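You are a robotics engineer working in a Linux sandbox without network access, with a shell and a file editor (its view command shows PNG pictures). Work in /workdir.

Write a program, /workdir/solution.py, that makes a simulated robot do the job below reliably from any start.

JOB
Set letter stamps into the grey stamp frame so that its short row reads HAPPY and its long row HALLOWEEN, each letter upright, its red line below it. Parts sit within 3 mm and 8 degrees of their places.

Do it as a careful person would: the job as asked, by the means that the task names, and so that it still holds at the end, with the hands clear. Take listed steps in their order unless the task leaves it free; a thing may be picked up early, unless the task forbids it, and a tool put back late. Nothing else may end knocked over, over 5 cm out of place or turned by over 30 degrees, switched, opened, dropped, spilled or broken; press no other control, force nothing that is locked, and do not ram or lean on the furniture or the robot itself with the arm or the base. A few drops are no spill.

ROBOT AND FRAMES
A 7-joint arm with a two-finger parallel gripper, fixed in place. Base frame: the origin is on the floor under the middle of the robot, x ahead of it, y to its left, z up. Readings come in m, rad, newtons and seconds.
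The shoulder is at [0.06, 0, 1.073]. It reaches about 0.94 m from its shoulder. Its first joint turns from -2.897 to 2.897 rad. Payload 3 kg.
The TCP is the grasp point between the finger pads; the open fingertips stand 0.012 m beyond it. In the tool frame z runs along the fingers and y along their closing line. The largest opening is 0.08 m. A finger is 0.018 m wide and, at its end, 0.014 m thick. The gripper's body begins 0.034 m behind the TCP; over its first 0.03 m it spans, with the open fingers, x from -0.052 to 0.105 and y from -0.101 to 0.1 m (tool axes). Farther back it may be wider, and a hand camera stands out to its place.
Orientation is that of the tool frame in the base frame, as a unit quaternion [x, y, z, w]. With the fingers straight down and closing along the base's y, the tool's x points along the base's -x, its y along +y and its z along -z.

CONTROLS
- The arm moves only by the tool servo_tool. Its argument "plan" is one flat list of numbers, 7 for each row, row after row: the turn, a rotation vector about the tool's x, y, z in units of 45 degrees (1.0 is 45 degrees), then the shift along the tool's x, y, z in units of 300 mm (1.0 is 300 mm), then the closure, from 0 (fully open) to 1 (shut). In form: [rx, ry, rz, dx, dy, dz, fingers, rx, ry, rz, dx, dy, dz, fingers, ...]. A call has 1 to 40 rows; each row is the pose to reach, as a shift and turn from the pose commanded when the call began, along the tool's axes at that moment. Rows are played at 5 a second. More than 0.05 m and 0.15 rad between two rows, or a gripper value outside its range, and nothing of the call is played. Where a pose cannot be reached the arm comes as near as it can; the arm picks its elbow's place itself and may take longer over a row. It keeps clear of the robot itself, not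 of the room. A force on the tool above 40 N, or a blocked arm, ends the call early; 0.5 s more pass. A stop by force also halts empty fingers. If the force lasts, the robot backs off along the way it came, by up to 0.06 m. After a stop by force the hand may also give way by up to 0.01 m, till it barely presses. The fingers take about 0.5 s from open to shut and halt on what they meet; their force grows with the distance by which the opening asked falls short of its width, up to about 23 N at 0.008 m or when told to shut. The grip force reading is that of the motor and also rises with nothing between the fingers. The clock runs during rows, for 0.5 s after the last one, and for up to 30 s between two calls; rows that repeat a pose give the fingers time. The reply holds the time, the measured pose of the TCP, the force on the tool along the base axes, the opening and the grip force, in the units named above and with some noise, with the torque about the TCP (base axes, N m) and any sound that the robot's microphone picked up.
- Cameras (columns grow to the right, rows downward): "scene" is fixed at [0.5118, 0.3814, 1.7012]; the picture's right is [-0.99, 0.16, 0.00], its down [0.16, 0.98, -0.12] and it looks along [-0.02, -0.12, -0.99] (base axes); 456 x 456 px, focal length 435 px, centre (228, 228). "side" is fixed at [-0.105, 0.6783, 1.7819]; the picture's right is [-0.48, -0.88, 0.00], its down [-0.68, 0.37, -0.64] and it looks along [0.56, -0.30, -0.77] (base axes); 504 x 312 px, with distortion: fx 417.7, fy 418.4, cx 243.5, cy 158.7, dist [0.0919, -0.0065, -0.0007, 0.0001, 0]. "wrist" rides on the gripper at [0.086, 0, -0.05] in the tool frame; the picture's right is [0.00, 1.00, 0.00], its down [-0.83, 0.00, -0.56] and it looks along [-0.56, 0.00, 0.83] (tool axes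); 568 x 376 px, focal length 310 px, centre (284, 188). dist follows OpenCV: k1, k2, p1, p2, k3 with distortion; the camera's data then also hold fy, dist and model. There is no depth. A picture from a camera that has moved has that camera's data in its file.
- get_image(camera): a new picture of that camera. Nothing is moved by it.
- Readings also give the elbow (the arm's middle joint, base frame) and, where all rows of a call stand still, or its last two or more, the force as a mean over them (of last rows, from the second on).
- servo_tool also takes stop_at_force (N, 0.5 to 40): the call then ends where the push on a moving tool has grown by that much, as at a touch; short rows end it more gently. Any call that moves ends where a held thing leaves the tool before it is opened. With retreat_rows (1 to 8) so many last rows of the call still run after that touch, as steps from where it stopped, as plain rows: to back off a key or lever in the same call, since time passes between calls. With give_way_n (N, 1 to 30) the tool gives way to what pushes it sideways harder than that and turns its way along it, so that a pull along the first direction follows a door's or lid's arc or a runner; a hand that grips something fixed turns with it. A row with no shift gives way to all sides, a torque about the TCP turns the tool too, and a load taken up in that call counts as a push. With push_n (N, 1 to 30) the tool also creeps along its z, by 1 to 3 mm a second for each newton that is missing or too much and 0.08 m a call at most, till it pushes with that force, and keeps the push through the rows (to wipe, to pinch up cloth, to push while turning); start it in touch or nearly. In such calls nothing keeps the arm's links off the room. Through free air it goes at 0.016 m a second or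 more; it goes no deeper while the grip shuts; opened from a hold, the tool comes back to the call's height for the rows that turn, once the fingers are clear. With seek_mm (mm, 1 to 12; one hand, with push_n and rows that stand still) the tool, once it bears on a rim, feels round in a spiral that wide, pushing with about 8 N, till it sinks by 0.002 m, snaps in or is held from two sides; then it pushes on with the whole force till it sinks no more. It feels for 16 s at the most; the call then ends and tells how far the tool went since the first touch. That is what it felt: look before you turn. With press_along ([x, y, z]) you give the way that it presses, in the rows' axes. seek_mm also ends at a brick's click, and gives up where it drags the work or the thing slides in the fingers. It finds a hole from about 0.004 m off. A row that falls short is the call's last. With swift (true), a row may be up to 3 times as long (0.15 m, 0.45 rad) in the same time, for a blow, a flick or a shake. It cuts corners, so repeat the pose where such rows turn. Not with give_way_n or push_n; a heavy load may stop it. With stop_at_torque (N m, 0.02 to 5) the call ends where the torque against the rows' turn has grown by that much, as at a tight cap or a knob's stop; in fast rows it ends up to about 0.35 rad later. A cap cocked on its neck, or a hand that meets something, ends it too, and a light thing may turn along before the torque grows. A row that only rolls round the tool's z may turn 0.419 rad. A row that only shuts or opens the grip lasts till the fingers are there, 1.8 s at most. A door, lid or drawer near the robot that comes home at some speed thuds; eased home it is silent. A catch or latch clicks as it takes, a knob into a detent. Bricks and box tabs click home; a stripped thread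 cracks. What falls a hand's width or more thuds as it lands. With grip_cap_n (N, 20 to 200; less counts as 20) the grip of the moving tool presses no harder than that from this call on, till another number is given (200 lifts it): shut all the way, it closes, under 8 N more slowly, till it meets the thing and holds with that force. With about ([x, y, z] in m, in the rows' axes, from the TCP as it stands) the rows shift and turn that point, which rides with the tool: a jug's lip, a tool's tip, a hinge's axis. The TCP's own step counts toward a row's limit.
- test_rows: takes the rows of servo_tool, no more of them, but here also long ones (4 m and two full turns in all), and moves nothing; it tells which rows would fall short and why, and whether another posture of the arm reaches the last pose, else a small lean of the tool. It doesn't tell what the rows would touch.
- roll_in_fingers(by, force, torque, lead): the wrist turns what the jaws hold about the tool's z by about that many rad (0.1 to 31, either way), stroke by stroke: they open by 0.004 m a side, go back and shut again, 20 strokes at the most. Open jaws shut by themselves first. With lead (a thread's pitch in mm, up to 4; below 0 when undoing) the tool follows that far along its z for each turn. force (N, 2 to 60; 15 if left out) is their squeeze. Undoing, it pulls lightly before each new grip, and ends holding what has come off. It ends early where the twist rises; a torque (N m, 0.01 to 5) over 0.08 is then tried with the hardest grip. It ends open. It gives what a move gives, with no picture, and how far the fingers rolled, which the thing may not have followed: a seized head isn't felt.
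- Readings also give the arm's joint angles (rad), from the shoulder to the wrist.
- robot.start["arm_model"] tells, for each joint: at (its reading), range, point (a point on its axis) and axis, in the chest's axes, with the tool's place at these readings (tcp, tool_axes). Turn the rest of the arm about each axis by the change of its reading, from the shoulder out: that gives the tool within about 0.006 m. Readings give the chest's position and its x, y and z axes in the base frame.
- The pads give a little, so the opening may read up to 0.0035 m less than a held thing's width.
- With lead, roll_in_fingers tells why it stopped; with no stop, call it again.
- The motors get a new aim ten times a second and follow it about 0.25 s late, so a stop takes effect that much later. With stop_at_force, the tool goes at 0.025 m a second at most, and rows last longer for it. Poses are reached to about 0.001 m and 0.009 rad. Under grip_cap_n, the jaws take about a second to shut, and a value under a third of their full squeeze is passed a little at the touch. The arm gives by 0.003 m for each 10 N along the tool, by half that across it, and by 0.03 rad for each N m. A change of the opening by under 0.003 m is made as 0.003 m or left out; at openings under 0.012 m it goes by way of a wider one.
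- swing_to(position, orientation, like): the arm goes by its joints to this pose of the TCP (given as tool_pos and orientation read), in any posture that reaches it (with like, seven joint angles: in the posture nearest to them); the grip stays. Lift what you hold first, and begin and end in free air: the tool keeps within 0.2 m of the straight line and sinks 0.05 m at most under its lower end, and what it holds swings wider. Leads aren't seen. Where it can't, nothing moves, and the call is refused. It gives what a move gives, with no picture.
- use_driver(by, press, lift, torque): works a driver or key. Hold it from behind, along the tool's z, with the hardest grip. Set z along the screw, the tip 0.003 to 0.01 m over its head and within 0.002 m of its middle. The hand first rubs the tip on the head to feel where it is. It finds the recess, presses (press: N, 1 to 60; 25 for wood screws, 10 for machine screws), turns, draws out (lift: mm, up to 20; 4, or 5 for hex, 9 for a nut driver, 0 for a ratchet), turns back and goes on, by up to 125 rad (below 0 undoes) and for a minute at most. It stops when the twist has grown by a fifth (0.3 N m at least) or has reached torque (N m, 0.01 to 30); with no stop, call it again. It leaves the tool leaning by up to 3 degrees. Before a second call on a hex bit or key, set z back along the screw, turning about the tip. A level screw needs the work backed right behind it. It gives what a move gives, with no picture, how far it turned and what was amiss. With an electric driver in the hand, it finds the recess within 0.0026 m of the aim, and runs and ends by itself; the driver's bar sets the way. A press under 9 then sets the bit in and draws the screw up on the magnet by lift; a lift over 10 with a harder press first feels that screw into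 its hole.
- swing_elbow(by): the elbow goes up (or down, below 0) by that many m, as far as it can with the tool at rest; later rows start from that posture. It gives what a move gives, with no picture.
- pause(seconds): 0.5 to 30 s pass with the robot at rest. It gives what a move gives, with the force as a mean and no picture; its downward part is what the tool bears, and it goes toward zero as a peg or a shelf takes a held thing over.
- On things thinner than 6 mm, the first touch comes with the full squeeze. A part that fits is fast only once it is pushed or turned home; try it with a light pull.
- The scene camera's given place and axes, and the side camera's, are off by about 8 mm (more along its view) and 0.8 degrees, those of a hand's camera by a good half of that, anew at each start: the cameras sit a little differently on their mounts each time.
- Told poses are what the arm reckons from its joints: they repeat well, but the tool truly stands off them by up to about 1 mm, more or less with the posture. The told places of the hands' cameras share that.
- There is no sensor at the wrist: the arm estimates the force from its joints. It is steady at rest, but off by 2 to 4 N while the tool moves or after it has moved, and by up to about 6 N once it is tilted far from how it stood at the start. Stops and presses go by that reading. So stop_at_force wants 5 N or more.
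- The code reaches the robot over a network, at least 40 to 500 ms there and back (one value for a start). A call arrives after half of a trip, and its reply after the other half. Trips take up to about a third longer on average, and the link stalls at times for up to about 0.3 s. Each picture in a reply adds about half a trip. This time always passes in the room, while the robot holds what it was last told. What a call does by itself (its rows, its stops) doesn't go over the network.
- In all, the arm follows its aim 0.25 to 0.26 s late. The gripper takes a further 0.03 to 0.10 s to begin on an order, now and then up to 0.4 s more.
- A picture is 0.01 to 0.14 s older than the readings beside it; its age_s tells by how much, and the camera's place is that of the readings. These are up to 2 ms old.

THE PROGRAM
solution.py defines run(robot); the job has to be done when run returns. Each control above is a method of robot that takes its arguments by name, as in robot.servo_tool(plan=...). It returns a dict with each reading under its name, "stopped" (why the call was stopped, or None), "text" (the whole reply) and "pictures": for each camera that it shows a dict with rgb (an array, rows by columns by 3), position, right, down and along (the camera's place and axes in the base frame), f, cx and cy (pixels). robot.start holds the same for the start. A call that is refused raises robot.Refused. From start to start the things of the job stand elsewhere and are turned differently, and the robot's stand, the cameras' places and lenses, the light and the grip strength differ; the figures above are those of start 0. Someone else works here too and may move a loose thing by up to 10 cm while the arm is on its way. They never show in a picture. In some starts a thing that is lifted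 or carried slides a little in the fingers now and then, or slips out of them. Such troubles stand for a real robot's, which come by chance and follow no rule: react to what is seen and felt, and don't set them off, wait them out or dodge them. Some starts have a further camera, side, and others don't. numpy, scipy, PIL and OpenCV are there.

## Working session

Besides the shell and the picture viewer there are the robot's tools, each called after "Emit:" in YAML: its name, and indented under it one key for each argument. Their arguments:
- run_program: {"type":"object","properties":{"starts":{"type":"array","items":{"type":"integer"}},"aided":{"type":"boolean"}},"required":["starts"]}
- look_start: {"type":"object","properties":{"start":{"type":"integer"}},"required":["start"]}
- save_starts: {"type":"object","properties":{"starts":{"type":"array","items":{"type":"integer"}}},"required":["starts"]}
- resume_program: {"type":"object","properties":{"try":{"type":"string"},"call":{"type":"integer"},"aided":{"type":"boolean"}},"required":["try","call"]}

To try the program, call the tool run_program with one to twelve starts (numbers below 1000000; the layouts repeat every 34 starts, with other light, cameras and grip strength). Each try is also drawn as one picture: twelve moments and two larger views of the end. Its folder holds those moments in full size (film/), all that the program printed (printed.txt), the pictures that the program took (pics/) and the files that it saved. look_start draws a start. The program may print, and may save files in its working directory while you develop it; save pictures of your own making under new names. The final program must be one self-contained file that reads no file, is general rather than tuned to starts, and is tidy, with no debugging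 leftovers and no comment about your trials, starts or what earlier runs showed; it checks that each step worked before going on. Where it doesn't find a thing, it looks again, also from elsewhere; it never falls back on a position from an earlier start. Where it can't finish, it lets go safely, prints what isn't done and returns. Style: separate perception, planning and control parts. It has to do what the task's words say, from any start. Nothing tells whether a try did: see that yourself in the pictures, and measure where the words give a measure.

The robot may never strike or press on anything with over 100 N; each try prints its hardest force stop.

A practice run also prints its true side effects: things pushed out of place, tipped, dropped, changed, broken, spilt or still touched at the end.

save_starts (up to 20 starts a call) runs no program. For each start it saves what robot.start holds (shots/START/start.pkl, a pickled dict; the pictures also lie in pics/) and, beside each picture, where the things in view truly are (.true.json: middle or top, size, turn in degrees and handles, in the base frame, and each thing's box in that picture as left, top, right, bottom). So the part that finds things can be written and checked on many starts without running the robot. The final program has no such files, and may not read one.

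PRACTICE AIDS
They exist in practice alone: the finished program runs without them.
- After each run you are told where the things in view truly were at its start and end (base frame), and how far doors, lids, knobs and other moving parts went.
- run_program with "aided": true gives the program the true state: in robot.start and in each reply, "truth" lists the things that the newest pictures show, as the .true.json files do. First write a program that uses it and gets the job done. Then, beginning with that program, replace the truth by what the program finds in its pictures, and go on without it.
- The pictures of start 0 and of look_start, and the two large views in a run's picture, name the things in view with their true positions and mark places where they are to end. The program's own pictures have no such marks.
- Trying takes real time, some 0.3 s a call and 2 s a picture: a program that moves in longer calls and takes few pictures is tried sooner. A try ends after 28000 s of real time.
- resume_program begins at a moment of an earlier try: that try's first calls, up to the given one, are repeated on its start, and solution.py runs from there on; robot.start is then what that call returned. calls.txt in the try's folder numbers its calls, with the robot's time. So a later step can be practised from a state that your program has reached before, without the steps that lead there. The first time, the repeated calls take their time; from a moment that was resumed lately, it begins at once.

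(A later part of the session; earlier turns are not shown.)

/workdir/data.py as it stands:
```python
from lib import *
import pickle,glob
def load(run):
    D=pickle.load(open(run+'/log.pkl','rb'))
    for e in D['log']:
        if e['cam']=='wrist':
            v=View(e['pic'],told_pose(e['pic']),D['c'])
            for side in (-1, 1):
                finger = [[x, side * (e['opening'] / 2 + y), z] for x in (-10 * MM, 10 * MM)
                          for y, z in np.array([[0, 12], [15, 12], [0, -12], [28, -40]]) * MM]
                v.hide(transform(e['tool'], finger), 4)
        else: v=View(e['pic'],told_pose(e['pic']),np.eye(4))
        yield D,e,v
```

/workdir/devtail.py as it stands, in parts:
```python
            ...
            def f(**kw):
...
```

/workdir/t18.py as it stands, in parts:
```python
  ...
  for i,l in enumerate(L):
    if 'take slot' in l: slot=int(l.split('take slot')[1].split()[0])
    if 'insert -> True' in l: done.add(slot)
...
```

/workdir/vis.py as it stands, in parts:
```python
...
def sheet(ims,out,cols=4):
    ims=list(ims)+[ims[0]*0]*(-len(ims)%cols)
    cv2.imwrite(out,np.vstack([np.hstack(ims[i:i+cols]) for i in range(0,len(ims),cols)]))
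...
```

View /workdir/v/a.png

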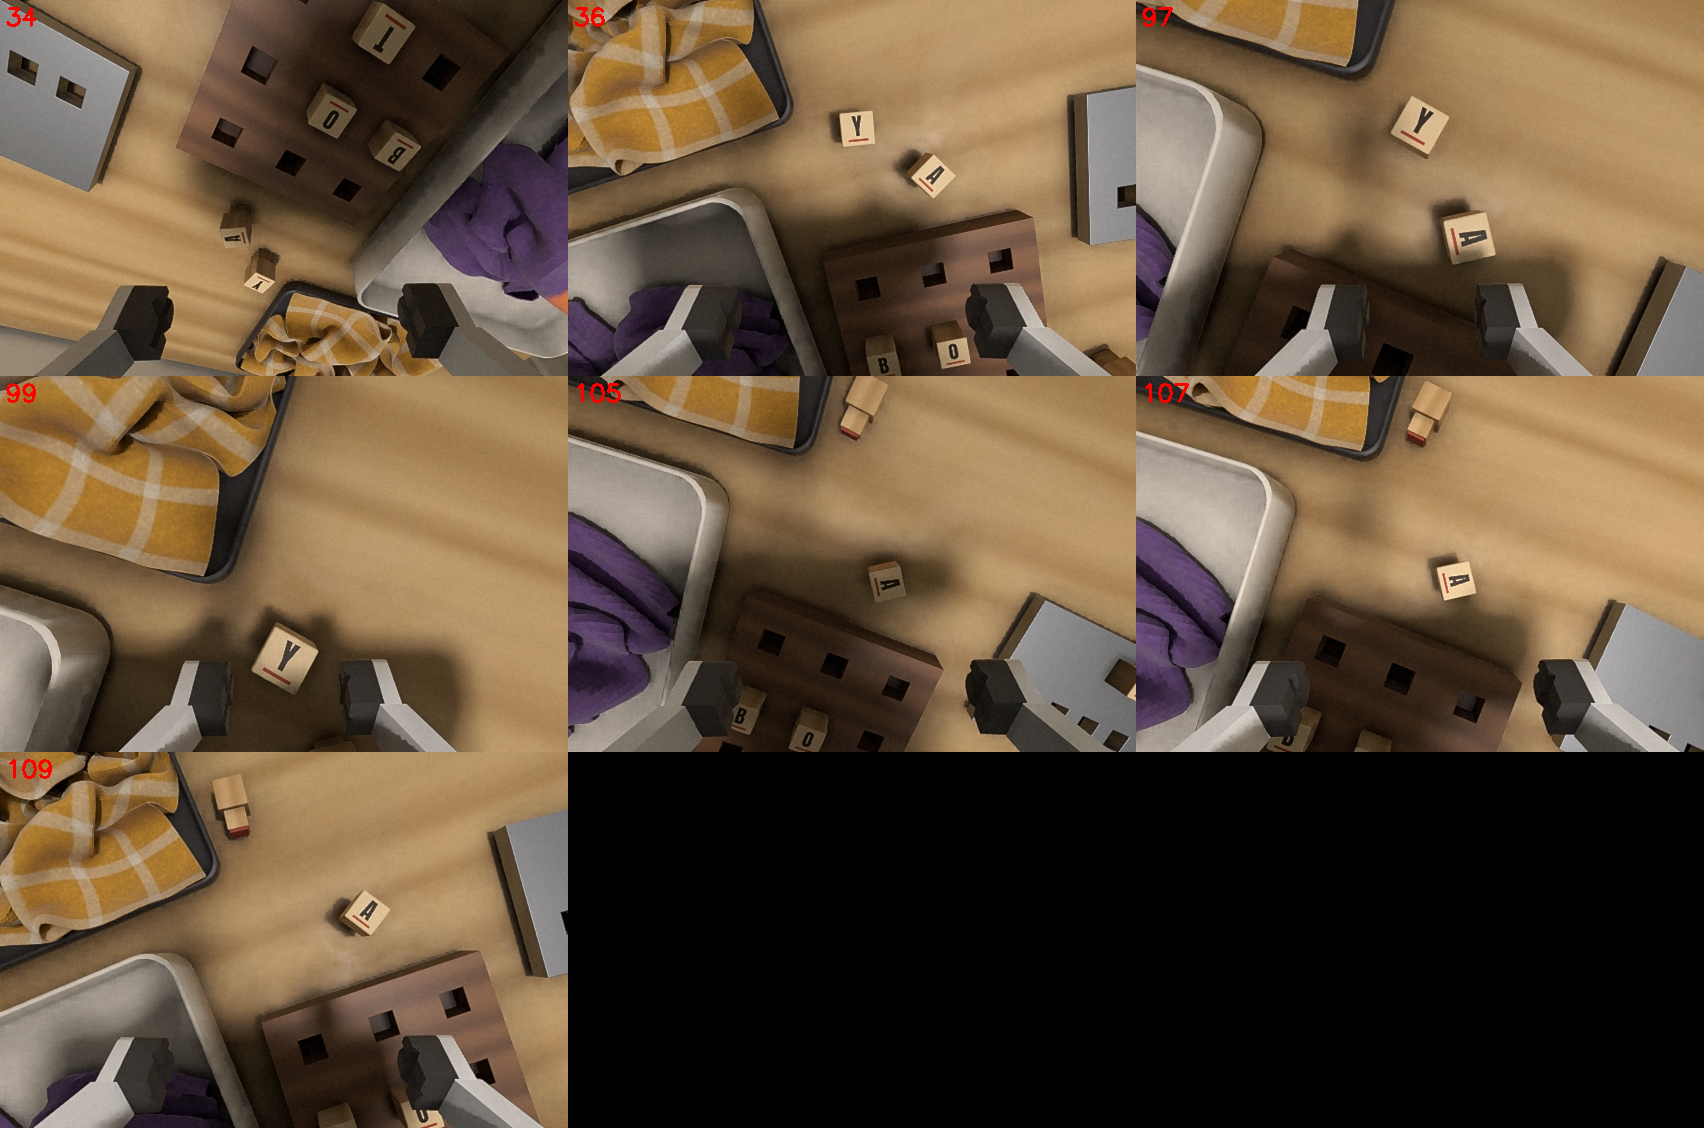

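```bash
cd /workdir && cat src/m_control.py src/h_kin.py src/i_room.py; sed -n 95,106p runs/021_start131/calls.txt; cat devtail.py
```

```text
# ======================================================================================
# Control
# ======================================================================================

MOST_ROWS = 40
TOUCH_FORCE = 6.0


class Setback(Exception):
    """A step didn't go as planned, and the job has to take stock before it goes on."""


class Arm:
    """The robot's controls in terms of poses and openings."""

    def __init__(self, robot):
        self.robot = robot
        self.reading = robot.start
        self.aim = self.pose    # the pose that the arm was last told to take
        self.asked_opening = self.opening
        self.told_mount = inv(self.pose) @ told_pose(self.picture("wrist"))
        self.corrections = {"wrist": np.eye(4), "scene": np.eye(4)}

    @property
    def pose(self):
        rotation = Rotation.from_quat(self.reading["orientation"]).as_matrix()
        return make_pose(self.reading["tool_pos"], rotation)

    @property
    def opening(self):
        return self.reading["opening"]

    @property
    def mount(self):
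        """The hand camera's pose in the tool frame."""
        return self.told_mount @ self.corrections["wrist"]

    @property
    def contorted(self):
        """Whether the elbow has drifted so far aside that joints may run into their ends."""
        wrist = transform(self.aim, -UP * WRIST_TO_TCP)
        return abs(self.reading["joint angles"][0] - azimuth_of(wrist)) > 50 * DEG

    def picture(self, camera):
        return self.robot.get_image(camera=camera)["pictures"][camera]

    def view(self, camera):
        picture = self.picture(camera)
        told = self.pose @ self.told_mount if camera == "wrist" else told_pose(picture)
        return View(picture, told, self.corrections[camera])

    def hide_fingers(self, view):
        for side in (-1, 1):
            finger = [[x, side * (self.opening / 2 + y), z] for x in (-10 * MM, 10 * MM)
                      for y, z in np.array([[0, 12], [15, 12], [0, -12], [28, -40]]) * MM]
            view.hide(transform(self.pose, finger), 4)
        return view

    def look(self):
        return self.hide_fingers(self.view("wrist"))

    def rows(self, poses):
        closure = np.clip(1 - self.asked_opening / FULL_OPENING, 0, 1)
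        rows, turned = [], np.zeros(3)
        for pose in poses:
            shift, short_way = np.split(motion_vector(inv(self.aim) @ pose), 2)
            long_way = short_way * (1 - 2 * np.pi / (norm(short_way) + 1e-12))
            turned = min(short_way, long_way, key=lambda way: norm(way - turned))
            rows.append([*turned / (45 * DEG), *shift / 0.3, closure])
        return np.ravel(rows).tolist()

    def can_reach(self, goal):
        poses = route(self.aim, goal)[::-2][:MOST_ROWS][::-1]
        try:
            reply = self.robot.test_rows(plan=self.rows(poses))
        except self.robot.Refused:
            return False
        return "row" not in str(reply.get("would fall short", ""))

    def follow(self, poses, **options):
        """Goes through the poses. Tells whether it arrived without a stop."""
        for first in range(0, len(poses), MOST_ROWS):
            part = poses[first:first + MOST_ROWS]
            try:
                self.reading = self.robot.servo_tool(plan=self.rows(part), **options)
            except self.robot.Refused as refusal:
                raise Setback(f"a move was refused ({refusal})") from refusal
            miss = motion_vector(inv(part[-1]) @ self.pose)
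            if self.reading["stopped"] or norm(miss[:3]) > 6 * MM or norm(miss[3:]) > 3 * DEG:
                self.aim = self.pose
                return False
            self.aim = part[-1]
        return True

    def move(self, poses):
        """Like follow, to a pose in free air, where the reading shows what the arm aims at."""
        arrived = self.follow(poses)
        # A small miss is mostly friction in the joints, which the next move doesn't inherit.
        miss = motion_vector(inv(self.aim) @ self.pose)
        self.aim = self.aim @ small_motion(miss * np.clip(norm(miss[:3]) / (1.5 * MM), 0.3, 1))
        return arrived

    def swing(self, goal):
        """Goes to a pose high over the table, ending with the elbow on top."""
        try:
            self.reading = self.robot.swing_to(
                position=place(goal).tolist(),
                orientation=Rotation.from_matrix(goal[:3, :3]).as_quat().tolist(),
                like=[azimuth_of(place(goal)), 0.0, 0.0, 2.2, 0.0, 0.9, -twist_of(goal)])
            self.aim = self.pose
        except self.robot.Refused:
            self.move(route(self.aim, goal))

    def lower(self, goal, touches=(0.0,), force=TOUCH_FORCE):
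        """Feels its way down to the goal, slowly near the heights over it where it may touch.

        Gives the height over the goal at which it ended.
        """
        height = self.aim[2, 3] - goal[2, 3]
        poses = route(self.aim, shifted(goal, UP * height), 4 * MM)
        poses.append(poses[-1])
        while height > 0:
            near = any(-2 * MM < height - touch < 6 * MM for touch in touches)
            height = max(height - (1.5 if near else 4) * MM, 0)
            poses.append(shifted(goal, UP * height))
        self.follow(poses, stop_at_force=force)
        return self.pose[2, 3] - goal[2, 3]

    def rise(self, height):
        goal = shifted(self.aim, UP * height)
        outward = (place(goal) - SHOULDER) * [1, 1, 0]
        self.move(route(self.aim, shifted(goal, 2 * min(spare_reach(goal), 0) * outward), 0.02))

    def grip(self, opening):
        self.asked_opening = opening
        self.follow([self.aim] * 3)


# ======================================================================================
# Planning: what the arm can reach and how it gets there
# ======================================================================================

SHOULDER = np.array([0.06, 0.0, 1.073])
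ARM_LENGTH = 0.7175         # shoulder to wrist, all but stretched
WRIST_OFFSET = 0.088        # from the wrist to the tool's axis
WRIST_TO_TCP = 0.207        # along the tool's axis
TWIST_RANGE = np.array([-112, 202]) * DEG
FULL_OPENING = 80 * MM
FINGERS_DOWN = np.diag([-1.0, 1.0, -1.0])


def tool_pose(position, heading, lean=0.0):
    """The camera looks towards `heading`; a positive lean swings the fingertips that way too."""
    return make_pose(position, turn("z", heading) @ turn("y", -lean) @ FINGERS_DOWN)


def heading_of(tool):
    return np.arctan2(-tool[0, 1], tool[1, 1])


def lean_of(tool):
    return np.arctan2(-tool[2, 0], -tool[2, 2])


def azimuth_of(point):
    return np.arctan2(point[1] - SHOULDER[1], point[0] - SHOULDER[0])


def around_shoulder(azimuth, radius, z):
    return np.array([SHOULDER[0] + radius * np.cos(azimuth),
                     SHOULDER[1] + radius * np.sin(azimuth), z])


def twist_of(tool):
    return wrap(heading_of(tool) - azimuth_of(place(tool)), TWIST_RANGE.mean())


def spare_reach(tool):
    x, y, z = transform(inv(tool), SHOULDER)
    return ARM_LENGTH - np.hypot(np.hypot(x, y) - WRIST_OFFSET, z + WRIST_TO_TCP)


def within_reach(tool, margin=0.0):
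    radius, twist = flat_distance(place(tool), SHOULDER), twist_of(tool)
    outward_lean = lean_of(tool) * np.cos(twist)
    return (spare_reach(tool) > margin and radius > 0.3 and TWIST_RANGE[0] < twist < TWIST_RANGE[1]
            and outward_lean < np.interp(radius, [0.35, 0.6, 0.85], [25, 42, 70]) * DEG)


def route(start, goal, stride=0.04):
    """Poses from start to goal on an arc round the shoulder, unwinding the wrist as needed."""
    def coordinates(tool):
        return np.array([azimuth_of(place(tool)), flat_distance(place(tool), SHOULDER), tool[2, 3],
                         twist_of(tool), lean_of(tool)])

    def pose_at(azimuth, radius, z, twist, lean):
        tool = tool_pose(around_shoulder(azimuth, radius, z), azimuth + twist, lean)
        radius += 1.2 * min(spare_reach(tool), 0)
        return make_pose(around_shoulder(azimuth, radius, z), tool[:3, :3])
    first, last = coordinates(start), coordinates(goal)
    azimuth, radius, z, twist, lean = last - first
    length = norm([azimuth * max(first[1], last[1]), radius, z])
    count = int(max(length / stride, np.hypot(azimuth + twist, lean) / 0.135)) + 1
    return [pose_at(*values) for values in np.linspace(first, last, count + 1)[1:-1]] + [goal]


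def raised(tool, z):
    return shifted(tool, UP * max(z - tool[2, 3], 0))


def aiming_pose(mount, target, heading, lean, distance):
    """The tool pose that has the target in the hand camera's picture, well above the fingers."""
    tool = tool_pose((0, 0, 0), heading, lean)
    return shifted(tool, target - transform(tool @ mount, np.array([0, -0.2, 1]) * distance))


# ======================================================================================
# Planning: keeping clear of things
# ======================================================================================

PASSING_HEIGHT = 54 * MM    # of the hand's or its load's lowest point, over the table
FINGER_PROFILE = [(12, 14), (4, 15), (-4, 18), (-12, 21), (-24, 26)]    # (z, thickness) in mm
CAMERA_PROFILE = [(48, -34), (64, -34), (80, -34), (93, -48), (105, -62)]   # (x, z) in mm
HAND_BODY = np.vstack([lattice(np.linspace(-32, 32, 6), np.linspace(-101, 101, 15), [-34]),
                       lattice([-54], np.linspace(-60, 60, 9), [-46]),
                       *[lattice([x], range(-26, 27, 13), [z]) for x, z in CAMERA_PROFILE]]) * MM


@lru_cache
def finger_points(opening):
    return np.array([[x * MM, side * (opening / 2 + share * thickness * MM), z * MM]
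                     for side, x, share in product((-1, 1), (-9, -3, 3, 9), (0, 0.5, 1))
                     for z, thickness in FINGER_PROFILE])


def hand_points(tool, opening, hold=None):
    """Points on the undersides of the fingers, hand, camera and wrist, and of a held stamp."""
    inward = transform(inv(tool), SHOULDER) * [1, 1, 0]
    inward /= norm(inward)
    axle = np.outer(np.linspace(-0.08, 0.08, 9), np.cross(UP, inward))
    wrist = transform(tool, inward * WRIST_OFFSET - UP * WRIST_TO_TCP + axle) - UP * 0.06
    load = [] if hold is None else [transform(hold, STAMP_CORNERS)]
    hand = np.vstack([finger_points(opening), HAND_BODY, *load])
    return np.vstack([transform(tool, hand), wrist])


class Obstacles:
    """The things on the bench as boxes, leaving out the stamp that is to be handled."""

    def __init__(self, bench, handled=None):
        self.bench = bench
        boxes = [(plate.pose, plate.shape.half, 0.0, plate.shape.height) for plate in bench.plates]
        boxes += [(stamp.pose, [HEAD / 2] * 2, HEAD / 2, HEAD + SHANK_LENGTH)
                  for stamp in bench.stamps if stamp is not handled]
        self.to_boxes = np.array([inv(pose @ make_pose(UP * (top - height / 2)))[:3]
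                                  for pose, _, top, height in boxes])
        self.halves = np.array([[*half, height / 2] for _, half, _, height in boxes])

    def gap(self, points):
        """The least distance of the points from the plates and stamps."""
        local = np.tensordot(points, self.to_boxes[..., :3], (1, 2)) + self.to_boxes[..., 3]
        return box_distance(local, self.halves).min()

    def clutter_gap(self, points):
        """The least distance of the points from unknown things, whose heights are a guess."""
        beside = self.bench.overview.at(self.bench.overview.from_clutter, points)
        heights = np.interp(-beside, (15 * MM, 60 * MM), CLUTTER_HEIGHTS)
        return np.maximum(beside, points[:, 2] - self.bench.z - heights).min()

    def tightness(self, tool, opening, hold=None):
        """A cost for a pose near things: 0 with room to spare, infinite where it can't be taken."""
        if not within_reach(tool):
            return np.inf
        points = hand_points(tool, opening, hold)
        gap = self.gap(points)
        if gap < 0.7 * MM or points[:, 2].min() < self.bench.z + 1.8 * MM:
            return np.inf
        return (1.5 * max(1 - gap / (5 * MM), 0) + max(1 - self.clutter_gap(points) / (4 * MM), 0)
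                + max(1 - spare_reach(tool) / (8 * MM), 0))

    def passable(self, tool, opening, hold=None):
        points = hand_points(tool, opening, hold)
        return (points[:, 2].min() >= self.bench.z + PASSING_HEIGHT
                and min(self.gap(points), self.clutter_gap(points)) > 10 * MM)

    def above(self, tool, opening, hold=None):
        """The lowest pose straight over this one at which the hand may move sideways."""
        poses = [shifted(tool, UP * lift) for lift in np.arange(0, 0.2, 4 * MM)]
        return next((pose for pose in poses if self.passable(pose, opening, hold)), poses[-1])

    def passage(self, start, goal, opening, hold=None):
        """Poses that lead up, across as low as is safe, and down."""
        ends = [self.above(pose, opening, hold) for pose in (start, goal)]
        for z in min(end[2, 3] for end in ends) + np.arange(0, 0.15, 10 * MM):
            up, over = (raised(end, z) for end in ends)
            across = route(up, over)
            if all(self.passable(shifted(pose, UP * MM), opening, hold) for pose in across):
                break
        return [*route(start, up, 0.03), up, *across, over, *route(over, goal, 0.02)]


95 173.6 s test_rows
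96 178.7 s servo_tool
97 178.8 s get_image
98 181.5 s servo_tool
99 181.7 s get_image
100 184.3 s servo_tool
101 185.8 s servo_tool
102 187.2 s servo_tool
103 188.3 s servo_tool
104 190.7 s servo_tool
105 190.8 s get_image
106 192.8 s servo_tool


# ---- development tracing (not part of the final program) ----
import time as _time, pickle as _pickle, traceback as _tb
_run=run; STOP_AT=800; INJECT=0
def run(robot):
    out=open('trace.txt','w'); jo=open('joints.txt','w'); S=dict(n=0,truth=[],job=None)
    def log(*a):
        out.write('%d %.0fs '%(S['n'],S.get('clock',0))+' '.join(str(x) for x in a)+'\n'); out.flush()
    def mm(p): return np.round(np.asarray(p)*1000,1).tolist()
    def ts(t): return 'r%.3f tw%.0f ln%.0f z%.4f sp%.0f'%(flat_distance(place(t),SHOULDER),twist_of(t)/DEG,lean_of(t)/DEG,t[2,3],spare_reach(t)*1000)
    def hs(h): return '%s p%.1f'%(mm(place(h)),upright_lean(h)/DEG)
    class R:
        Refused=robot.Refused; start=robot.start
        def __getattr__(s,k):
            def f(**kw):
                try: r=getattr(robot,k)(**kw)
                except robot.Refused as e: log('  REFUSED',k,str(e)[:200]); raise
                S['n']+=1; S['clock']=r.get('clock',S.get('clock',0))
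                if r.get('truth'): S['truth']=r['truth']
                if 'joint angles' in r and k!='get_image':
                    t=make_pose(r['tool_pos'],Rotation.from_quat(r['orientation']).as_matrix())
                    jo.write('%d %s az%.0f %s q%s el%.2f op%.1f %s\n'%(S['n'],k[:5],azimuth_of(place(t))/DEG,ts(t),np.round(r['joint angles'],2).tolist(),r['elbow'][2],r['opening']*1000,r['stopped'] or '')); jo.flush()
                if S['n']>=STOP_AT: raise SystemExit
                if k in('servo_tool','swing_to') and ((r['stopped'] and 'stop_at_force' not in kw) or any(w in r['text'] for w in ('thud','reach','40 N','left','blocked','sound'))): log('  REPLY',r['stopped'],[l for l in r['text'].split('\n') if l.split(':')[0] not in ('clock','orientation','moment','elbow','chest position','chest axes','joint angles')])
                if k=='test_rows' and 'would fall short' in r and 'row' in str(r['would fall short']): log('  TEST',r['text'][:300].replace('\n',' | '))
                return r
            return f
    def wrapm(owner,name,after=None,before=None):
        g=globals(); f=getattr(owner,name) if owner else g[name]
        def w(*a,**k):
            if before: log(name,before(*a,**k))
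            t=_time.process_time(); r=f(*a,**k); T[name]=T.get(name,0)+_time.process_time()-t
            if after: log(' ',name,'->',after(r,*a,**k))
            return r
        setattr(owner,name,w) if owner else g.__setitem__(name,w)
    T={}
    def tr(p):
        c=[t for t in S['truth'] if 'letter' in t['name'] and flat_distance(t['centre'],p)<.03]
        return [(t['name'][7],t['centre'],t['yaw'],t['tilt']) for t in c]
    wrapm(Job,'calibrate',lambda r,j,f:(S.__setitem__('job',j),r and len(r),mm(motion_vector(j.arm.corrections['wrist'])),j.bench and mm(place(j.bench.frame.pose)),np.save('corr.npy',j.arm.corrections['wrist']))[1:4])
    wrapm(Job,'take_overview',lambda r,j:(len(j.bench.overview.racks),len(j.bench.overview.leads)))
    wrapm(Job,'survey',lambda r,j,p:(''.join(sorted(s.letter or '?' for s in j.bench.stamps)),j.bench.missing()))
    wrapm(Job,'examine',lambda r,j,p,*a:(mm(p),''.join(sorted(s.letter or '?' for s in j.bench.stamps)),j.bench.missing(),[(t['name'][7],t['centre'],t['yaw'],t['tilt']) for t in S['truth'] if t.get('tilt')]))
    wrapm(Job,'take',lambda r,j,s,g,k:('open',j.arm.opening,hs(j.hold),mm(place(s.pose)),round(yaw_of(s.pose)/DEG,1),tr(place(s.pose))),lambda j,s,g,k:'slot %d %s %s op%.0f cost %.2f %s'%(k,s.letter or '?',ts(g.tool),g.opening*1000,g.cost,hs(g.hold)))
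    af=Arm.follow
    def af2(a,poses,**k):
        r=af(a,poses,**k)
        if not r and not k: log('  MISS',ts(poses[-1]),mm(motion_vector(inv(poses[-1])@a.pose)),a.reading['text'].split('chest axes')[1].split('\n',1)[1:])
        return r
    Arm.follow=af2
    wrapm(Job,'insert',lambda r,j,k:r)
    wrapm(Job,'set_down',lambda r,j:ts(j.arm.pose))
    wrapm(Job,'find_frame',None,lambda j:'')
    wrapm(Job,'check_frame',lambda r,j:j.bench.open_slots())
    wrapm(Job,'confirm',lambda r,j,k:[(s.letter,mm(motion_vector(inv(j.bench.slot_pose(k))@s.pose))) for s in j.bench.stamps_near(j.bench.frame.sockets[k],.012)])
    wrapm(Arm,'lower',lambda r,a,*x,**k:('%.1f'%(r*1000),bool(a.reading['stopped']),a.reading['force'],'foot off',mm(transform(inv(x[0])@a.pose,[0,0,.03])[:2])))
    wrapm(Bench,'move_frame',None,lambda b,p:(mm(motion_vector(inv(b.frame.pose)@p)[[0,1,2,5]]),'share %.2f'%S['share']))
    ff=fit_frame; fs=fit_stamp; S['fits']=[]
    def ff2(*a,**k):
        r=ff(*a,**k); S['share']=r[1]; return r
    def fs2(*a):
        r=fs(*a); S['fits']=S['fits'][-1:]+[r]; return r
    globals().update(fit_frame=ff2,fit_stamp=fs2)
    bs=HoldTracker.best_slide; S['bs']=[]
    def bs2(*a):
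        r=bs(*a); S['bs'].append(r); return r
    HoldTracker.best_slide=bs2
    def dump(kind,v,t,h):
        _pickle.dump(dict(kind=kind,rgb=v.rgb.astype(np.uint8),told=v.told,c=v.correction,lens=v.lens,tool=t,hold=h,truth=tr(place(t)),frame=S['job'].bench.frame.pose,ftruth=[x for x in S['truth'] if 'frame' in x['name']]),open('hold_%03d.pkl'%S['n'],'wb')); return ''
    wrapm(HoldTracker,'__init__',lambda r,s,v,t,e:(hs(e),hs(s.first_hold),dump('ref',v,t,e)))
    wrapm(HoldTracker,'measure',lambda r,s,v,t:(['%s %.2f'%(np.round(S['bs'][i][0]/[MM,MM,DEG],1).tolist(),S['bs'][i][1]) for i in (-7,-6,-1)],hs(r),'' if np.allclose(r,s.first_hold) else 'SLID',[(mm(transform(inv(t),c[1])),c[3]) for c in tr(place(t)) if c[1][2]>.78],dump('cur',v,t,r)))
    wrapm(None,'find_fallen',lambda r,*a:(a[-1],'%.2f'%S['fits'][-1][1],mm(place(S['fits'][-1][0])),S['fits'][-1][0][:3,2].round(2)))
    for n in ('plan_grasp','plan_views','find_faces'): wrapm(None,n)
    wrapm(Obstacles,'passage')
    if INJECT:
        import random
        rnd=random.Random(int(robot.start['pictures']['wrist']['rgb'].sum()))
        skip=set(rnd.sample(range(13),2)); drops=set(rnd.sample(range(6,14),INJECT)); log('INJECT',skip,drops)
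        jf=Job.fill; ji=Job.insert; am=Arm.move
        def fill(j,k):
            if k in skip: skip.discard(k); return
            return jf(j,k)
        def insert(j,k):
            S['drop']=k in drops; drops.discard(k); return ji(j,k)
        def move(a,poses):
            if not S.get('drop'): return am(a,poses)
            S['drop']=False; b=S['job'].bench
            over=[i for i,p in enumerate(poses) if min(q.outside(place(p)) for q in b.plates)<.008 and flat_distance(place(p),place(poses[-1]))>.004 and flat_distance(place(p),place(poses[0]))>.004]
            am(a,poses); k=rnd.choice(sorted(b.filled_slots())); t=transform(b.frame.pose,FRAME.sockets[k]+[rnd.uniform(-.014,.014),-np.sign(FRAME.sockets[k][1])*rnd.uniform(0,.024),0]); am(a,route(a.aim,shifted(a.aim,(t-place(a.aim))*[1,1,0])@make_pose(rotation=turn('z',rnd.uniform(-.7,.7))))); a.grip(.024); a.grip(0); log('DROP at',mm(transform(inv(b.frame.pose),place(a.pose)))); return False
        Job.fill=fill; Job.insert=insert; Arm.move=move
    import builtins
    globals()['print']=lambda *a:(builtins.print('[%d]'%S['n'],*a),log('PRINT',*a))
    t0=_time.time()
    try: _run(R())
    except SystemExit: pass
    except Exception: log(_tb.format_exc()); builtins.print('CRASH',_tb.format_exc()[-200:])
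    finally: log('times',{k:round(v,1) for k,v in T.items()},'cpu %.0f real %.0f'%(_time.process_time(),_time.time()-t0))
```

```bash
cd /workdir && cat > solution.py <<'E'
import numpy as np
def run(robot):
    r=robot.start
    print(r['tool_pos'],r['opening'],r['force'],r['stopped'])
    robot.get_image(camera='wrist')
    op=r['opening']
    for o in list(np.arange(op-.0035,.008,-.0035))+[0]:
        r=robot.servo_tool(plan=[0,0,0,0,0,0,1-o/.08])
        print(round(o,4),r['clock'],r['opening'],r['grip_force'],r['force'])
        robot.get_image(camera='wrist')
E
```

```text
(no output)
```

Emit:
resume_program:
  try: "021_start131"
  call: 100

```text
start 131: the program ran to its end; ended at 197 s after 19 calls; force stops 0; side effects: none; picture: runs/022_start131/film.png
truly, at the start (base frame, m): stamp frame middle [0.522, 0.559, 0.748], turned -54.0 degrees; letter h stamp middle [0.169, 0.646, 0.757], turned -89.0 degrees; letter a stamp middle [0.392, 0.765, 0.757], turned -105.0 degrees; letter p stamp middle [0.485, 0.435, 0.757], turned 57.0 degrees; letter p stamp middle [0.663, 0.293, 0.764], turned -45.0 degrees; letter y stamp middle [0.396, 0.82, 0.757], turned -57.0 degrees; letter h stamp middle [0.327, 0.559, 0.757], turned 54.0 degrees; letter a stamp middle [0.611, 0.185, 0.757], turned -141.0 degrees; letter l stamp middle [0.296, 0.473, 0.757], turned -108.0 degrees; letter l stamp middle [0.697, 0.326, 0.764], turned -45.0 degrees; letter o stamp middle [0.296, 0.697, 0.764], turned -50.0 degrees; letter w stamp middle [0.475, 0.35, 0.757], turned 95.0 degrees; letter e stamp middle [0.209, 0.576, 0.757], turned -48.0 degrees; letter e stamp middle [0.742, 0.51, 0.757], turned 50.0 degrees; letter n stamp middle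 [0.663, 0.359, 0.764], turned 135.0 degrees; letter t stamp middle [0.26, 0.666, 0.764], turned -50.0 degrees
truly, at the end (base frame, m): stamp frame middle [0.522, 0.559, 0.748], turned -54.0 degrees; letter h stamp middle [0.513, 0.619, 0.758], turned -54.0 degrees; letter a stamp middle [0.392, 0.765, 0.757], turned -105.0 degrees; letter p stamp middle [0.545, 0.575, 0.758], turned -54.0 degrees; letter p stamp middle [0.56, 0.554, 0.758], turned -54.0 degrees; letter y stamp middle [0.412, 0.855, 0.75], turned -24.0 degrees; letter h stamp middle [0.327, 0.559, 0.757], turned 54.0 degrees; letter a stamp middle [0.528, 0.597, 0.758], turned -54.0 degrees; letter l stamp middle [0.296, 0.473, 0.757], turned -108.0 degrees; letter l stamp middle [0.697, 0.326, 0.764], turned -45.0 degrees; letter o stamp middle [0.296, 0.697, 0.764], turned -50.0 degrees; letter w stamp middle [0.475, 0.35, 0.757], turned 95.0 degrees; letter e stamp middle [0.209, 0.576, 0.757], turned -48.0 degrees; letter e stamp middle [0.742, 0.51, 0.757], turned 50.0 degrees; letter n stamp middle [0.663, 0.359, 0.764], turned 135.0 degrees; letter b stamp middle [0.266, 0.733, 0.764], turned -50.0 degrees
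[0.3915, 0.8128, 0.7749] 0.0374 [1.3, 0.8, 0.1] None
0.0339 185.5 0.0343 0.0 [1.4, 0.9, 0.0]
0.0304 186.8 0.0304 0.0 [1.3, 0.8, 0.3]
0.0269 188.4 0.0271 1.5 [1.4, 0.8, 0.0]
0.0234 189.8 0.0231 0.1 [1.4, 0.9, 0.0]
0.0199 191.4 0.02 0.0 [1.3, 0.7, 0.1]
0.0164 192.6 0.0161 0.1 [1.3, 0.7, 0.0]
0.0129 194.2 0.013 0.1 [1.4, 0.8, 0.2]
0.0094 195.4 0.0099 0.0 [1.4, 0.9, 0.1]
0 196.7 0.0 21.6 [1.4, 0.7, 0.1]
```

```bash
cd /workdir && cat > t21.py <<'E'
from vis import *
import sys
fs=sorted(glob.glob('runs/%s/pics/*wrist.png'%sys.argv[1]),key=lambda f:int(f.split('/')[-1].split('_')[0]))
print([f[-13:] for f in fs])
a=int(sys.argv[2]) if len(sys.argv)>2 else -10
ims=[cv2.resize(cv2.imread(f)[176:376,184:384],None,fx=2,fy=2,interpolation=cv2.INTER_CUBIC) for f in fs[a:][:8]]
sheet(ims,'v/a.png',4)
E
python3 t21.py 022_start131
```

```text
['127_wrist.png', '129_wrist.png', '131_wrist.png', '134_wrist.png', '136_wrist.png', '138_wrist.png', '140_wrist.png', '142_wrist.png', '144_wrist.png', '146_wrist.png']
```

View /workdir/v/a.png

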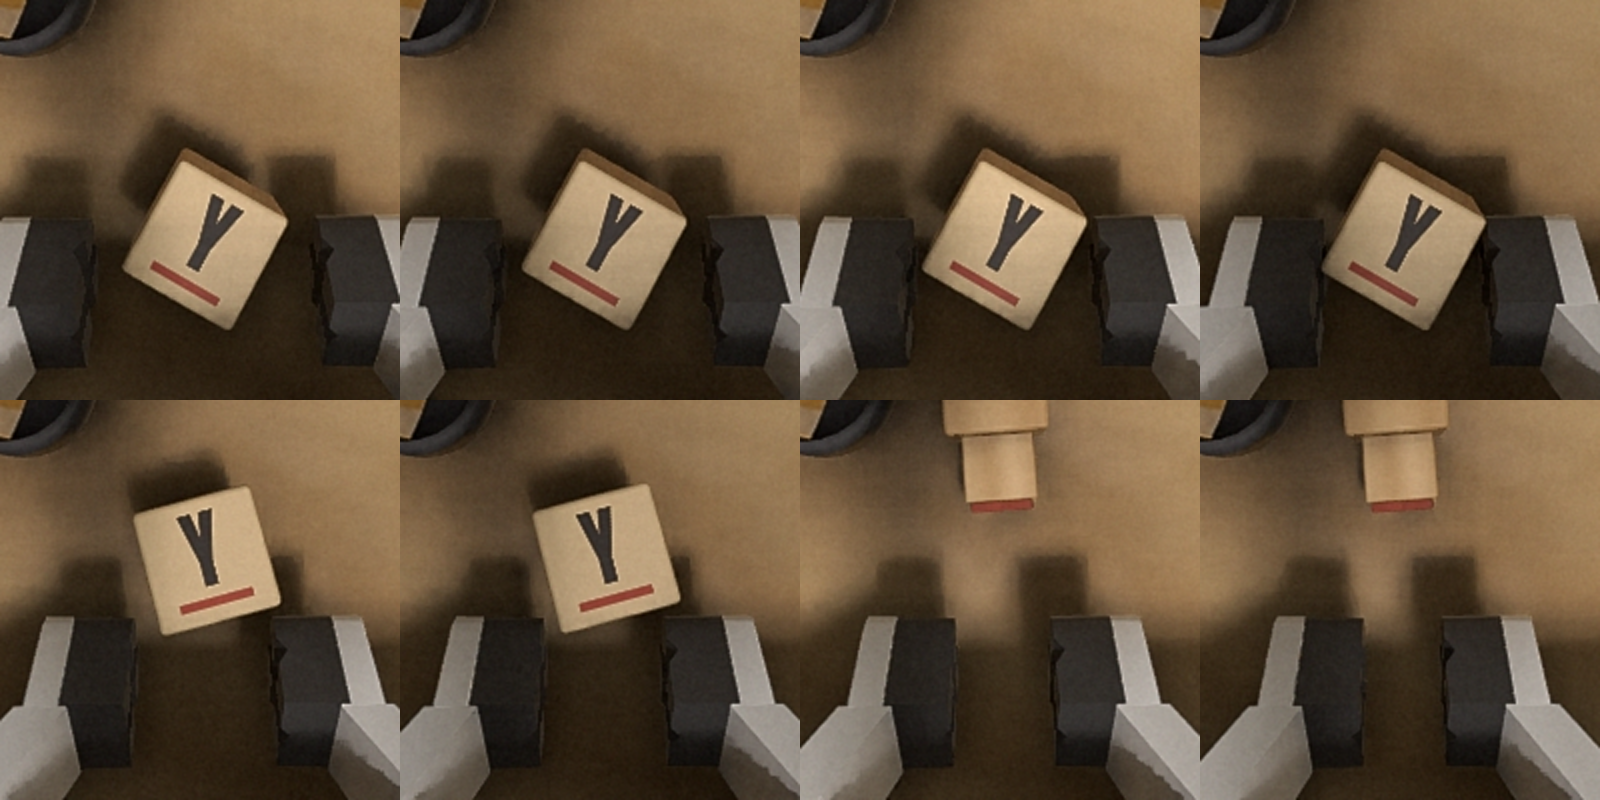

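```bash
cd /workdir && for f in runs/01[4-9]*/trace.txt runs/020*/trace.txt; do awk -v f=$(basename $(dirname $f)) '/ take slot/{l=$0; op=$0; sub(/.* op/,"",op); sub(/ .*/,"",op); c=$0; sub(/.* cost /,"",c); sub(/ .*/,"",c); show=((op!=30 && op!=25) || (c>2.6 && $6!="?")); if(show) printf "\n%s %s", f, l} /take ->/{if(show) printf " => %s",$6} /PRINT/{if(show) printf " !! %s %s %s", $(NF-2),$(NF-1),$NF}' $f; done | sed 's/take slot//' | cut -c1-170; grep -h "letter y" -A0 runs/*_start29/printed.txt | head -2
```

```text
014_start19 129 236s  3 P r0.546 tw199 ln-0 z0.7702 sp250 op33 cost 0.87 [0.0, 0.0, 6.0] p-0.0 => 0.0194,
014_start19 243 449s  8 L r0.872 tw195 ln-35 z0.7732 sp11 op30 cost 2.62 [0.0, 0.0, 11.0] p-35.0 => 0.0192,
014_start20 100 198s  3 P r0.463 tw-106 ln-0 z0.7701 sp331 op33 cost 0.87 [0.0, 0.0, 6.0] p-0.0 => 0.0195,
014_start20 128 249s  5 H r0.364 tw195 ln-0 z0.7701 sp425 op33 cost 0.87 [0.0, 0.0, 6.0] p-0.0 !! where it stood.
014_start21 128 226s  5 H r0.532 tw199 ln-0 z0.7699 sp263 op33 cost 0.87 [0.0, 0.0, 6.0] p-0.0 => 0.0192,
014_start21 142 250s  6 A r0.867 tw154 ln-30 z0.7734 sp4 op30 cost 3.03 [0.0, 0.0, 11.0] p-30.0 => 0.0192,
014_start26 59 101s  1 A r0.622 tw-103 ln-0 z0.7683 sp175 op33 cost 0.87 [0.0, 0.0, 6.0] p-0.0 => 0.0195,
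014_start29 97 170s  4 Y r0.878 tw175 ln-40 z0.7741 sp12 op37 cost 5.57 [-0.0, 0.0, 13.0] p-40.0 !! where it stood.
014_start29 109 187s  4 Y r0.878 tw175 ln-40 z0.7741 sp12 op37 cost 5.57 [0.0, 0.0, 13.0] p-40.0 => 0.0256,
015_start19 84 150s  3 P r0.545 tw200 ln-0 z0.7703 sp250 op33 cost 0.87 [0.0, 0.0, 6.0] p-0.0 => 0.0192,
015_start19 129 230s  6 A r0.827 tw47 ln20 z0.7700 sp12 op33 cost 1.40 [0.0, 0.0, 6.0] p20.0 => 0.0196,
015_start19 156 276s  8 L r0.872 tw195 ln-35 z0.7733 sp11 op30 cost 2.62 [0.0, 0.0, 11.0] p-35.0 => 0.0192,
015_start26 68 125s  1 A r0.621 tw-104 ln-0 z0.7721 sp176 op33 cost 0.87 [0.0, 0.0, 6.0] p-0.0 => 0.0192,
015_start8 50 82s  0 H r0.576 tw-106 ln-5 z0.7700 sp225 op33 cost 1.00 [0.0, 0.0, 6.0] p-5.0 => 0.0194,
015_start8 204 354s  8 L r0.562 tw-104 ln-0 z0.7701 sp234 op33 cost 0.87 [-0.0, 0.0, 6.0] p-0.0 => 0.0194,
015_start9 284 588s  12 E r0.780 tw197 ln-0 z0.7723 sp20 op33 cost 0.87 [0.0, 0.0, 6.0] p-0.0 => 0.0194,
016_start13 52 106s  1 A r0.480 tw197 ln-0 z0.7707 sp314 op33 cost 0.87 [0.0, 0.0, 6.0] p-0.0 => 0.0196,
016_start13 82 167s  3 P r0.694 tw-107 ln-0 z0.7707 sp104 op33 cost 0.87 [-0.0, 0.0, 6.0] p-0.0 => 0.0194,
016_start13 96 198s  4 Y r0.424 tw193 ln-0 z0.7707 sp368 op33 cost 0.87 [-0.0, 0.0, 6.0] p-0.0 => 0.0194,
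016_start14 282 524s  12 E r0.509 tw202 ln-0 z0.7694 sp286 op33 cost 0.87 [0.0, 0.0, 6.0] p-0.0 => 0.0192,
016_start16 116 200s  5 H r0.396 tw-111 ln-0 z0.7729 sp396 op33 cost 0.87 [-0.0, 0.0, 6.0] p-0.0 => 0.0197,
016_start16 158 281s  8 L r0.488 tw-111 ln-0 z0.7729 sp306 op33 cost 0.87 [0.0, 0.0, 6.0] p-0.0 => 0.0197,
016_start25 218 422s  12 E r0.830 tw197 ln-15 z0.7702 sp13 op33 cost 1.27 [0.0, 0.0, 6.0] p-15.0 => 0.0194,
016_start28 270 550s  12 E r0.801 tw199 ln-5 z0.7720 sp14 op33 cost 1.00 [0.0, 0.0, 6.0] p-5.0 => 0.0193,
018_start30 98 177s  3 P r0.520 tw194 ln-0 z0.7730 sp275 op33 cost 0.87 [0.0, 0.0, 6.0] p-0.0 => 0.0194,
018_start32 159 375s  4 Y r0.559 tw196 ln-0 z0.7709 sp237 op33 cost 0.87 [0.0, 0.0, 6.0] p-0.0 => 0.0192, !! of the fingers.
019_start12 431 853s  11 ? r0.525 tw30 ln25 z0.7729 sp323 op33 cost 5.63 [-4.0, 0.0, 8.0] p-65.0 !! its way down.
019_start12 443 885s  11 ? r0.528 tw30 ln5 z0.7738 sp282 op33 cost 7.28 [-4.0, 0.0, 8.0] p-85.0 !! its way down.
019_start12 453 912s  11 ? r0.524 tw40 ln25 z0.7764 sp318 op36 cost 7.96 [-4.0, 0.0, 13.0] p-65.0 => 0.0195,
019_start13 58 115s  1 A r0.481 tw197 ln-0 z0.7715 sp313 op33 cost 0.87 [0.0, 0.0, 6.0] p-0.0 => 0.0192,
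019_start13 86 168s  3 P r0.694 tw-107 ln-0 z0.7715 sp104 op33 cost 0.87 [-0.0, 0.0, 6.0] p-0.0 => 0.0192,
019_start13 378 781s  12 ? r0.548 tw186 ln-0 z0.7734 sp249 op48 cost 7.88 [5.3, 7.5, 9.2] p-34.4 !! a stamp's head.
019_start13 645 1653s  12 ? r0.844 tw56 ln35 z0.7625 sp0 op48 cost 13.71 [-5.9, -7.5, 12.5] p75.3 !! its way down.
019_start16 119 207s  5 H r0.396 tw-111 ln-0 z0.7728 sp396 op33 cost 0.87 [-0.0, 0.0, 6.0] p-0.0 => 0.0194,
019_start16 326 602s  8 L r0.489 tw-111 ln-0 z0.7728 sp306 op33 cost 0.87 [0.0, 0.0, 6.0] p-0.0 => 0.0194,
019_start16 377 691s  12 ? r0.583 tw7 ln-0 z0.7733 sp214 op48 cost 7.74 [-1.3, 7.5, 6.0] p90.0 => 0.036,
019_start30 81 150s  3 P r0.520 tw194 ln-0 z0.7706 sp275 op33 cost 0.87 [0.0, 0.0, 6.0] p-0.0 => 0.0194,
019_start30 232 445s  9 ? r0.602 tw-52 ln25 z0.7719 sp233 op33 cost 5.42 [-4.0, 0.0, 8.0] p-65.0 !! its way down.
019_start30 290 572s  11 ? r0.621 tw-5 ln-0 z0.7723 sp176 op45 cost 6.34 [4.0, 7.5, 6.0] p-0.0 => 0.0344,
020_start1 214 506s  7 ? r0.607 tw-92 ln-0 z0.7736 sp191 op36 cost 7.96 [4.0, 0.0, 6.0] p90.0 => 0.0195,
020_start1 303 711s  10 ? r0.618 tw147 ln-0 z0.7726 sp179 op45 cost 5.60 [-4.0, 7.5, 6.0] p-0.0 => 0.0343,
020_start15 298 512s  13 ? r0.640 tw-13 ln-0 z0.7724 sp158 op45 cost 5.87 [-4.0, 7.5, 6.0] p-0.0 => 0.0342,
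020_start20 108 208s  5 H r0.365 tw195 ln-0 z0.7735 sp426 op33 cost 0.87 [0.0, 0.0, 6.0] p-0.0 => 0.0191,
020_start20 277 519s  10 ? r0.598 tw-111 ln5 z0.7761 sp194 op40 cost 6.58 [-0.0, 7.5, 8.0] p5.0 => 0.0339,
020_start20 357 679s  3 P r0.462 tw-107 ln-0 z0.7735 sp332 op33 cost 0.87 [0.0, 0.0, 6.0] p-0.0 => 0.0191,
020_start22 392 808s  5 H r0.772 tw193 ln-0 z0.7702 sp27 op33 cost 0.87 [0.0, 0.0, 6.0] p-0.0 => 0.0194, !! HAPPY / HALLOWEEN.
```

```bash
cd /workdir && cat src/g_bench.py src/f_overview.py; cat t17.py; ls shots/29 shots/29/pics
```

```text
# ======================================================================================
# Perception: what is known about the table and the things on it
# ======================================================================================

@dataclass(eq=False)
class Stamp:
    pose: np.ndarray
    letter: str = ""        # not known while the stamp lies fallen
    margin: float = 0.0     # how clearly the letter was read

    @property
    def top(self):
        return transform(self.pose, UP * HEAD / 2)


class Bench:
    def __init__(self, frame_pose):
        self.frame = Plate(FRAME, frame_pose)
        self.z = frame_pose[2, 3] - FRAME.height
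        self.overview = None
        self.stamps = []
        self.failed_grasps = []

    @property
    def plates(self):
        return [self.frame, *self.overview.racks]

    def slot_pose(self, slot):
        """Where the stamp for the letter TEXT[slot] belongs."""
        return self.frame.pose @ make_pose(FRAME.sockets[slot] + UP * HEAD / 2)

    def slot_of(self, stamp):
        """The slot in which a stamp sits as it should, or None."""
        slot = int(flat_distance(self.frame.sockets, place(stamp.pose)).argmin())
        error = motion_vector(inv(self.slot_pose(slot)) @ stamp.pose)
        # Down in its socket a stamp has under 1 mm of play: more than that is the camera's error.
        fits = abs(error[2]) < 3 * MM and norm(error[:2]) < 5 * MM and norm(error[3:]) < 7 * DEG
        return slot if fits and stamp.letter == TEXT[slot] else None

    def filled_slots(self):
        return set(map(self.slot_of, self.stamps)) - {None}

    def open_slots(self):
        return sorted(set(range(len(TEXT))) - self.filled_slots())

    def loose_stamps(self):
        return [stamp for stamp in self.stamps if self.slot_of(stamp) is None]

    def missing(self):
        """How many of the stamps that the words need are not accounted for."""
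        letters = [stamp.letter for stamp in self.stamps]
        lacking = sum(max(TEXT.count(letter) - letters.count(letter), 0) for letter in set(TEXT))
        return lacking - letters.count("")

    def stamps_near(self, point, radius):
        return [stamp for stamp in self.stamps if flat_distance(place(stamp.pose), point) < radius]

    def stamps_at(self, pose):
        """The known stamps that leave no room for another with this pose."""
        return [stamp for stamp in self.stamps_near(place(pose), 0.75 * HEAD)
                if abs(stamp.pose[2, 3] - pose[2, 3]) < 0.85 * HEAD]

    def failures_at(self, pose):
        return [tool for tool in self.failed_grasps if norm(place(tool) - place(pose)) < HEAD]

    def hopeless(self, pose):
        """Whether it is no use to try again for a stamp there."""
        return len(self.failures_at(pose)) >= 8

    def forget(self, stamps):
        self.stamps = [stamp for stamp in self.stamps if stamp not in stamps]

    def move_frame(self, pose):
        for stamp in self.stamps:
            if self.frame.outside(place(stamp.pose)) < 0:
                stamp.pose = pose @ inv(self.frame.pose) @ stamp.pose
        self.frame = Plate(FRAME, pose)

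    def ground(self, points):
        """The height of the table or plate under each point."""
        return self.z + np.max([(plate.outside(points) < 0) * plate.shape.height
                                for plate in self.plates], axis=0)

    def support(self, points):
        """The height on which a stamp could lie at each point: the ground, or a set stamp."""
        on_stamp = [flat_distance(points, self.frame.sockets[slot]) < 0.4 * HEAD
                    for slot in self.filled_slots()]
        return self.ground(points) + HEAD * np.any(on_stamp, axis=0)

    def standing_pose(self, view, face):
        """The pose of the stamp with this face: in a socket, on the ground or on another stamp."""
        top = place(face.pose)
        ground = self.ground(top)
        for z in ground + np.array([0, SHANK_LENGTH, SHANK_LENGTH + HEAD]) + HEAD:
            if abs(z - top[2]) < 7 * MM:
                top = view.at_height(top, z)
        return level_pose(top - UP * HEAD / 2, yaw_of(face.pose))

    def note_faces(self, view, centre, half):
        """Records the standing stamps that a view shows round `centre`, and gives them."""
        seen, expected = [], [stamp.top for stamp in self.stamps_near(centre, half)]
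        for face in find_faces(view, np.r_[centre[:2], self.z + 2 * HEAD], half, expected):
            if face.resolution < 0.85:
                continue
            pose = self.standing_pose(view, face)
            known = self.stamps_at(pose)
            stamp = known[0] if known else Stamp(pose)
            if face.margin > min(stamp.margin, 2):
                stamp.letter, stamp.margin = face.letter, face.margin
            stamp.pose = pose
            self.forget(known)
            self.stamps.append(stamp)
            seen.append(stamp)
        return seen

    def hide_stamps(self, view, seen):
        """Masks the known stamps, but for set ones that weren't seen and may lie under another."""
        for stamp in self.loose_stamps() + seen:
            corners = transform(stamp.pose, STAMP_CORNERS)
            if transform(inv(view.pose), corners)[:, 2].min() > 10 * MM:
                view.hide(corners, 2)


# ======================================================================================
# Perception: the whole table, from the scene camera
# ======================================================================================

CLUTTER_HEIGHTS = (50 * MM, 85 * MM)    # assumed for unknown things, at their rims and within


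class Overview:
    """What a wide view tells about the table that the frame lies on."""

    def __init__(self, view, frame):
        self.view, self.frame = view, frame
        self.grid = Grid(shifted(frame.pose, -UP * FRAME.height), (0.75, 0.55), 2 * MM)
        beside_frame = np.abs(frame.outside(self.grid.points) - 45 * MM) < 30 * MM
        wood = np.median(view.rectify(view.log, self.grid)[beside_frame], axis=0)
        difference = blurred(view.log, 0.7) - wood
        light = difference.mean(axis=2)
        self.wooden = (norm(difference - light[..., None], axis=2) < 0.16) * view.clear
        even = cv2.morphologyEx(light, cv2.MORPH_GRADIENT, disc(1)) < 0.11
        self.like_table = self.wooden * even * (light > -0.45)
        regions = ndimage.label(self.depth_in(self.flat(self.like_table) > 0.5) > 5 * MM)[0]
        shares = np.bincount(regions[beside_frame], minlength=regions.max() + 1)
        main = (shares[regions] > 0.05 * beside_frame.sum()) & (regions > 0)
        self.bare = self.depth_in(~main) <= 5 * MM

    def flat(self, image, height=0.0):
        """The image on the grid, for what is at that height over the table."""
        lifted = Grid(shifted(self.grid.pose, UP * height), self.grid.middle * self.grid.cell,
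                      self.grid.cell)
        return self.view.rectify(image, lifted)

    def depth_in(self, mask):
        """For each cell, the distance to the nearest one that is not in the mask."""
        return cv2.distanceTransform(mask.astype(np.uint8), cv2.DIST_L2, 5) * self.grid.cell

    def at(self, layer, points):
        return sample(layer, self.grid.pixel(points).clip(0, 2 * self.grid.middle))

    @cached_property
    def openness(self):
        """How far the bare table reaches round each cell, specks aside."""
        return self.depth_in(blurred(self.bare.astype(np.float32), 2) > 0.6)

    @cached_property
    def racks(self):
        found = plates_in_overview(self.view, RACK, [self.grid.pose[2, 3] + RACK.height], 5, 0.48)
        return [rack for rack in found
                if self.view.rectify(self.wooden, Grid(rack.pose, RACK.half, 5 * MM)).mean() > 0.5
                and self.at(self.from_front, rack.sockets).min() > 0
                and self.frame.outside(rack.sockets).min() > 0]

    @cached_property
    def from_front(self):
        """How far each cell is behind the table's edge that faces the robot."""
        hull = cv2.convexHull(cv2.findNonZero(self.bare.astype(np.uint8)))
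        corners = self.grid.point(*cv2.approxPolyDP(hull, 4, True)[:, 0, ::-1].T)
        inward = np.cross(UP, np.roll(corners, -1, axis=0) - corners)
        front = np.argmax(((corners - SHOULDER) * inward).sum(axis=1))
        distance = (self.grid.points - corners[front]) @ inward[front] / norm(inward[front])
        return distance.astype(np.float32)

    @cached_property
    def from_plates(self):
        return np.min([plate.outside(self.grid.points) for plate in [self.frame, *self.racks]], 0)

    @cached_property
    def from_clutter(self):
        """Signed distance from what is unseen, or too bulky for a stamp and not a plate."""
        other = (self.from_front > 8 * MM) & (self.from_plates > 12 * MM) & ~self.bare
        core = self.depth_in(other) > 25 * MM
        foreign = self.flat(self.wooden) + self.flat(self.wooden, CLUTTER_HEIGHTS[0]) < 0.5
        other = core | (other & foreign & (self.depth_in(~core) < 35 * MM))
        other = self.depth_in(self.depth_in(~other) < 12 * MM) > 12 * MM
        return self.depth_in(~other) - self.depth_in(other)

    @cached_property
    def leads(self):
        """Places of small things on the table, the most distinct first."""
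        small = ~self.bare & (self.from_front > 8 * MM) & (self.from_plates > 10 * MM)
        small &= (self.from_clutter > 4 * MM) & (blurred(self.flat(self.wooden), 3) > 0.4)
        size = blurred(self.depth_in(small), 2)
        return [self.view.at_height(self.grid.point(*peak), self.grid.pose[2, 3] + HEAD)
                for peak in peaks(size, 4 * MM, 10, 40)]


from vis import *
import re,time,sys
def scene(run,n):
    """bench and three views of the examine that ends at call n"""
    pm=picmap(run); c=np.load('runs/%s/corr.npy'%run)
    f=[f for f in sorted(glob.glob('runs/%s/hold_*.pkl'%run)) if int(f[-7:-4])<n][-1]
    F=pickle.load(open(f,'rb'))['frame']
    b=Bench(F); b.overview=type('O',(),dict(racks=[]))
    vs=[loadpic(pm[k],c) for k in pm if n-5<=k<=n]
    for v in vs: b.note_faces(v,place(F),.16)
    return b,vs
if __name__=='__main__':
  ims=[]
  for run,n,p in (('019_start13',331,[428.6, 454.4, 822.3]),):
    b,vs=scene(run,n); print(b.filled_slots())
    for v in vs: b.hide_stamps(v)
    t=time.time(); pose=find_fallen(vs,np.array(p)*MM,.06,b.support,(-30,)); print(time.time()-t,pose)
shots/29:
pics
start.pkl

shots/29/pics:
000_scene.json
000_scene.png
000_scene.true.json
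000_side.json
000_side.png
000_side.true.json
000_wrist.json
000_wrist.png
000_wrist.true.json
```

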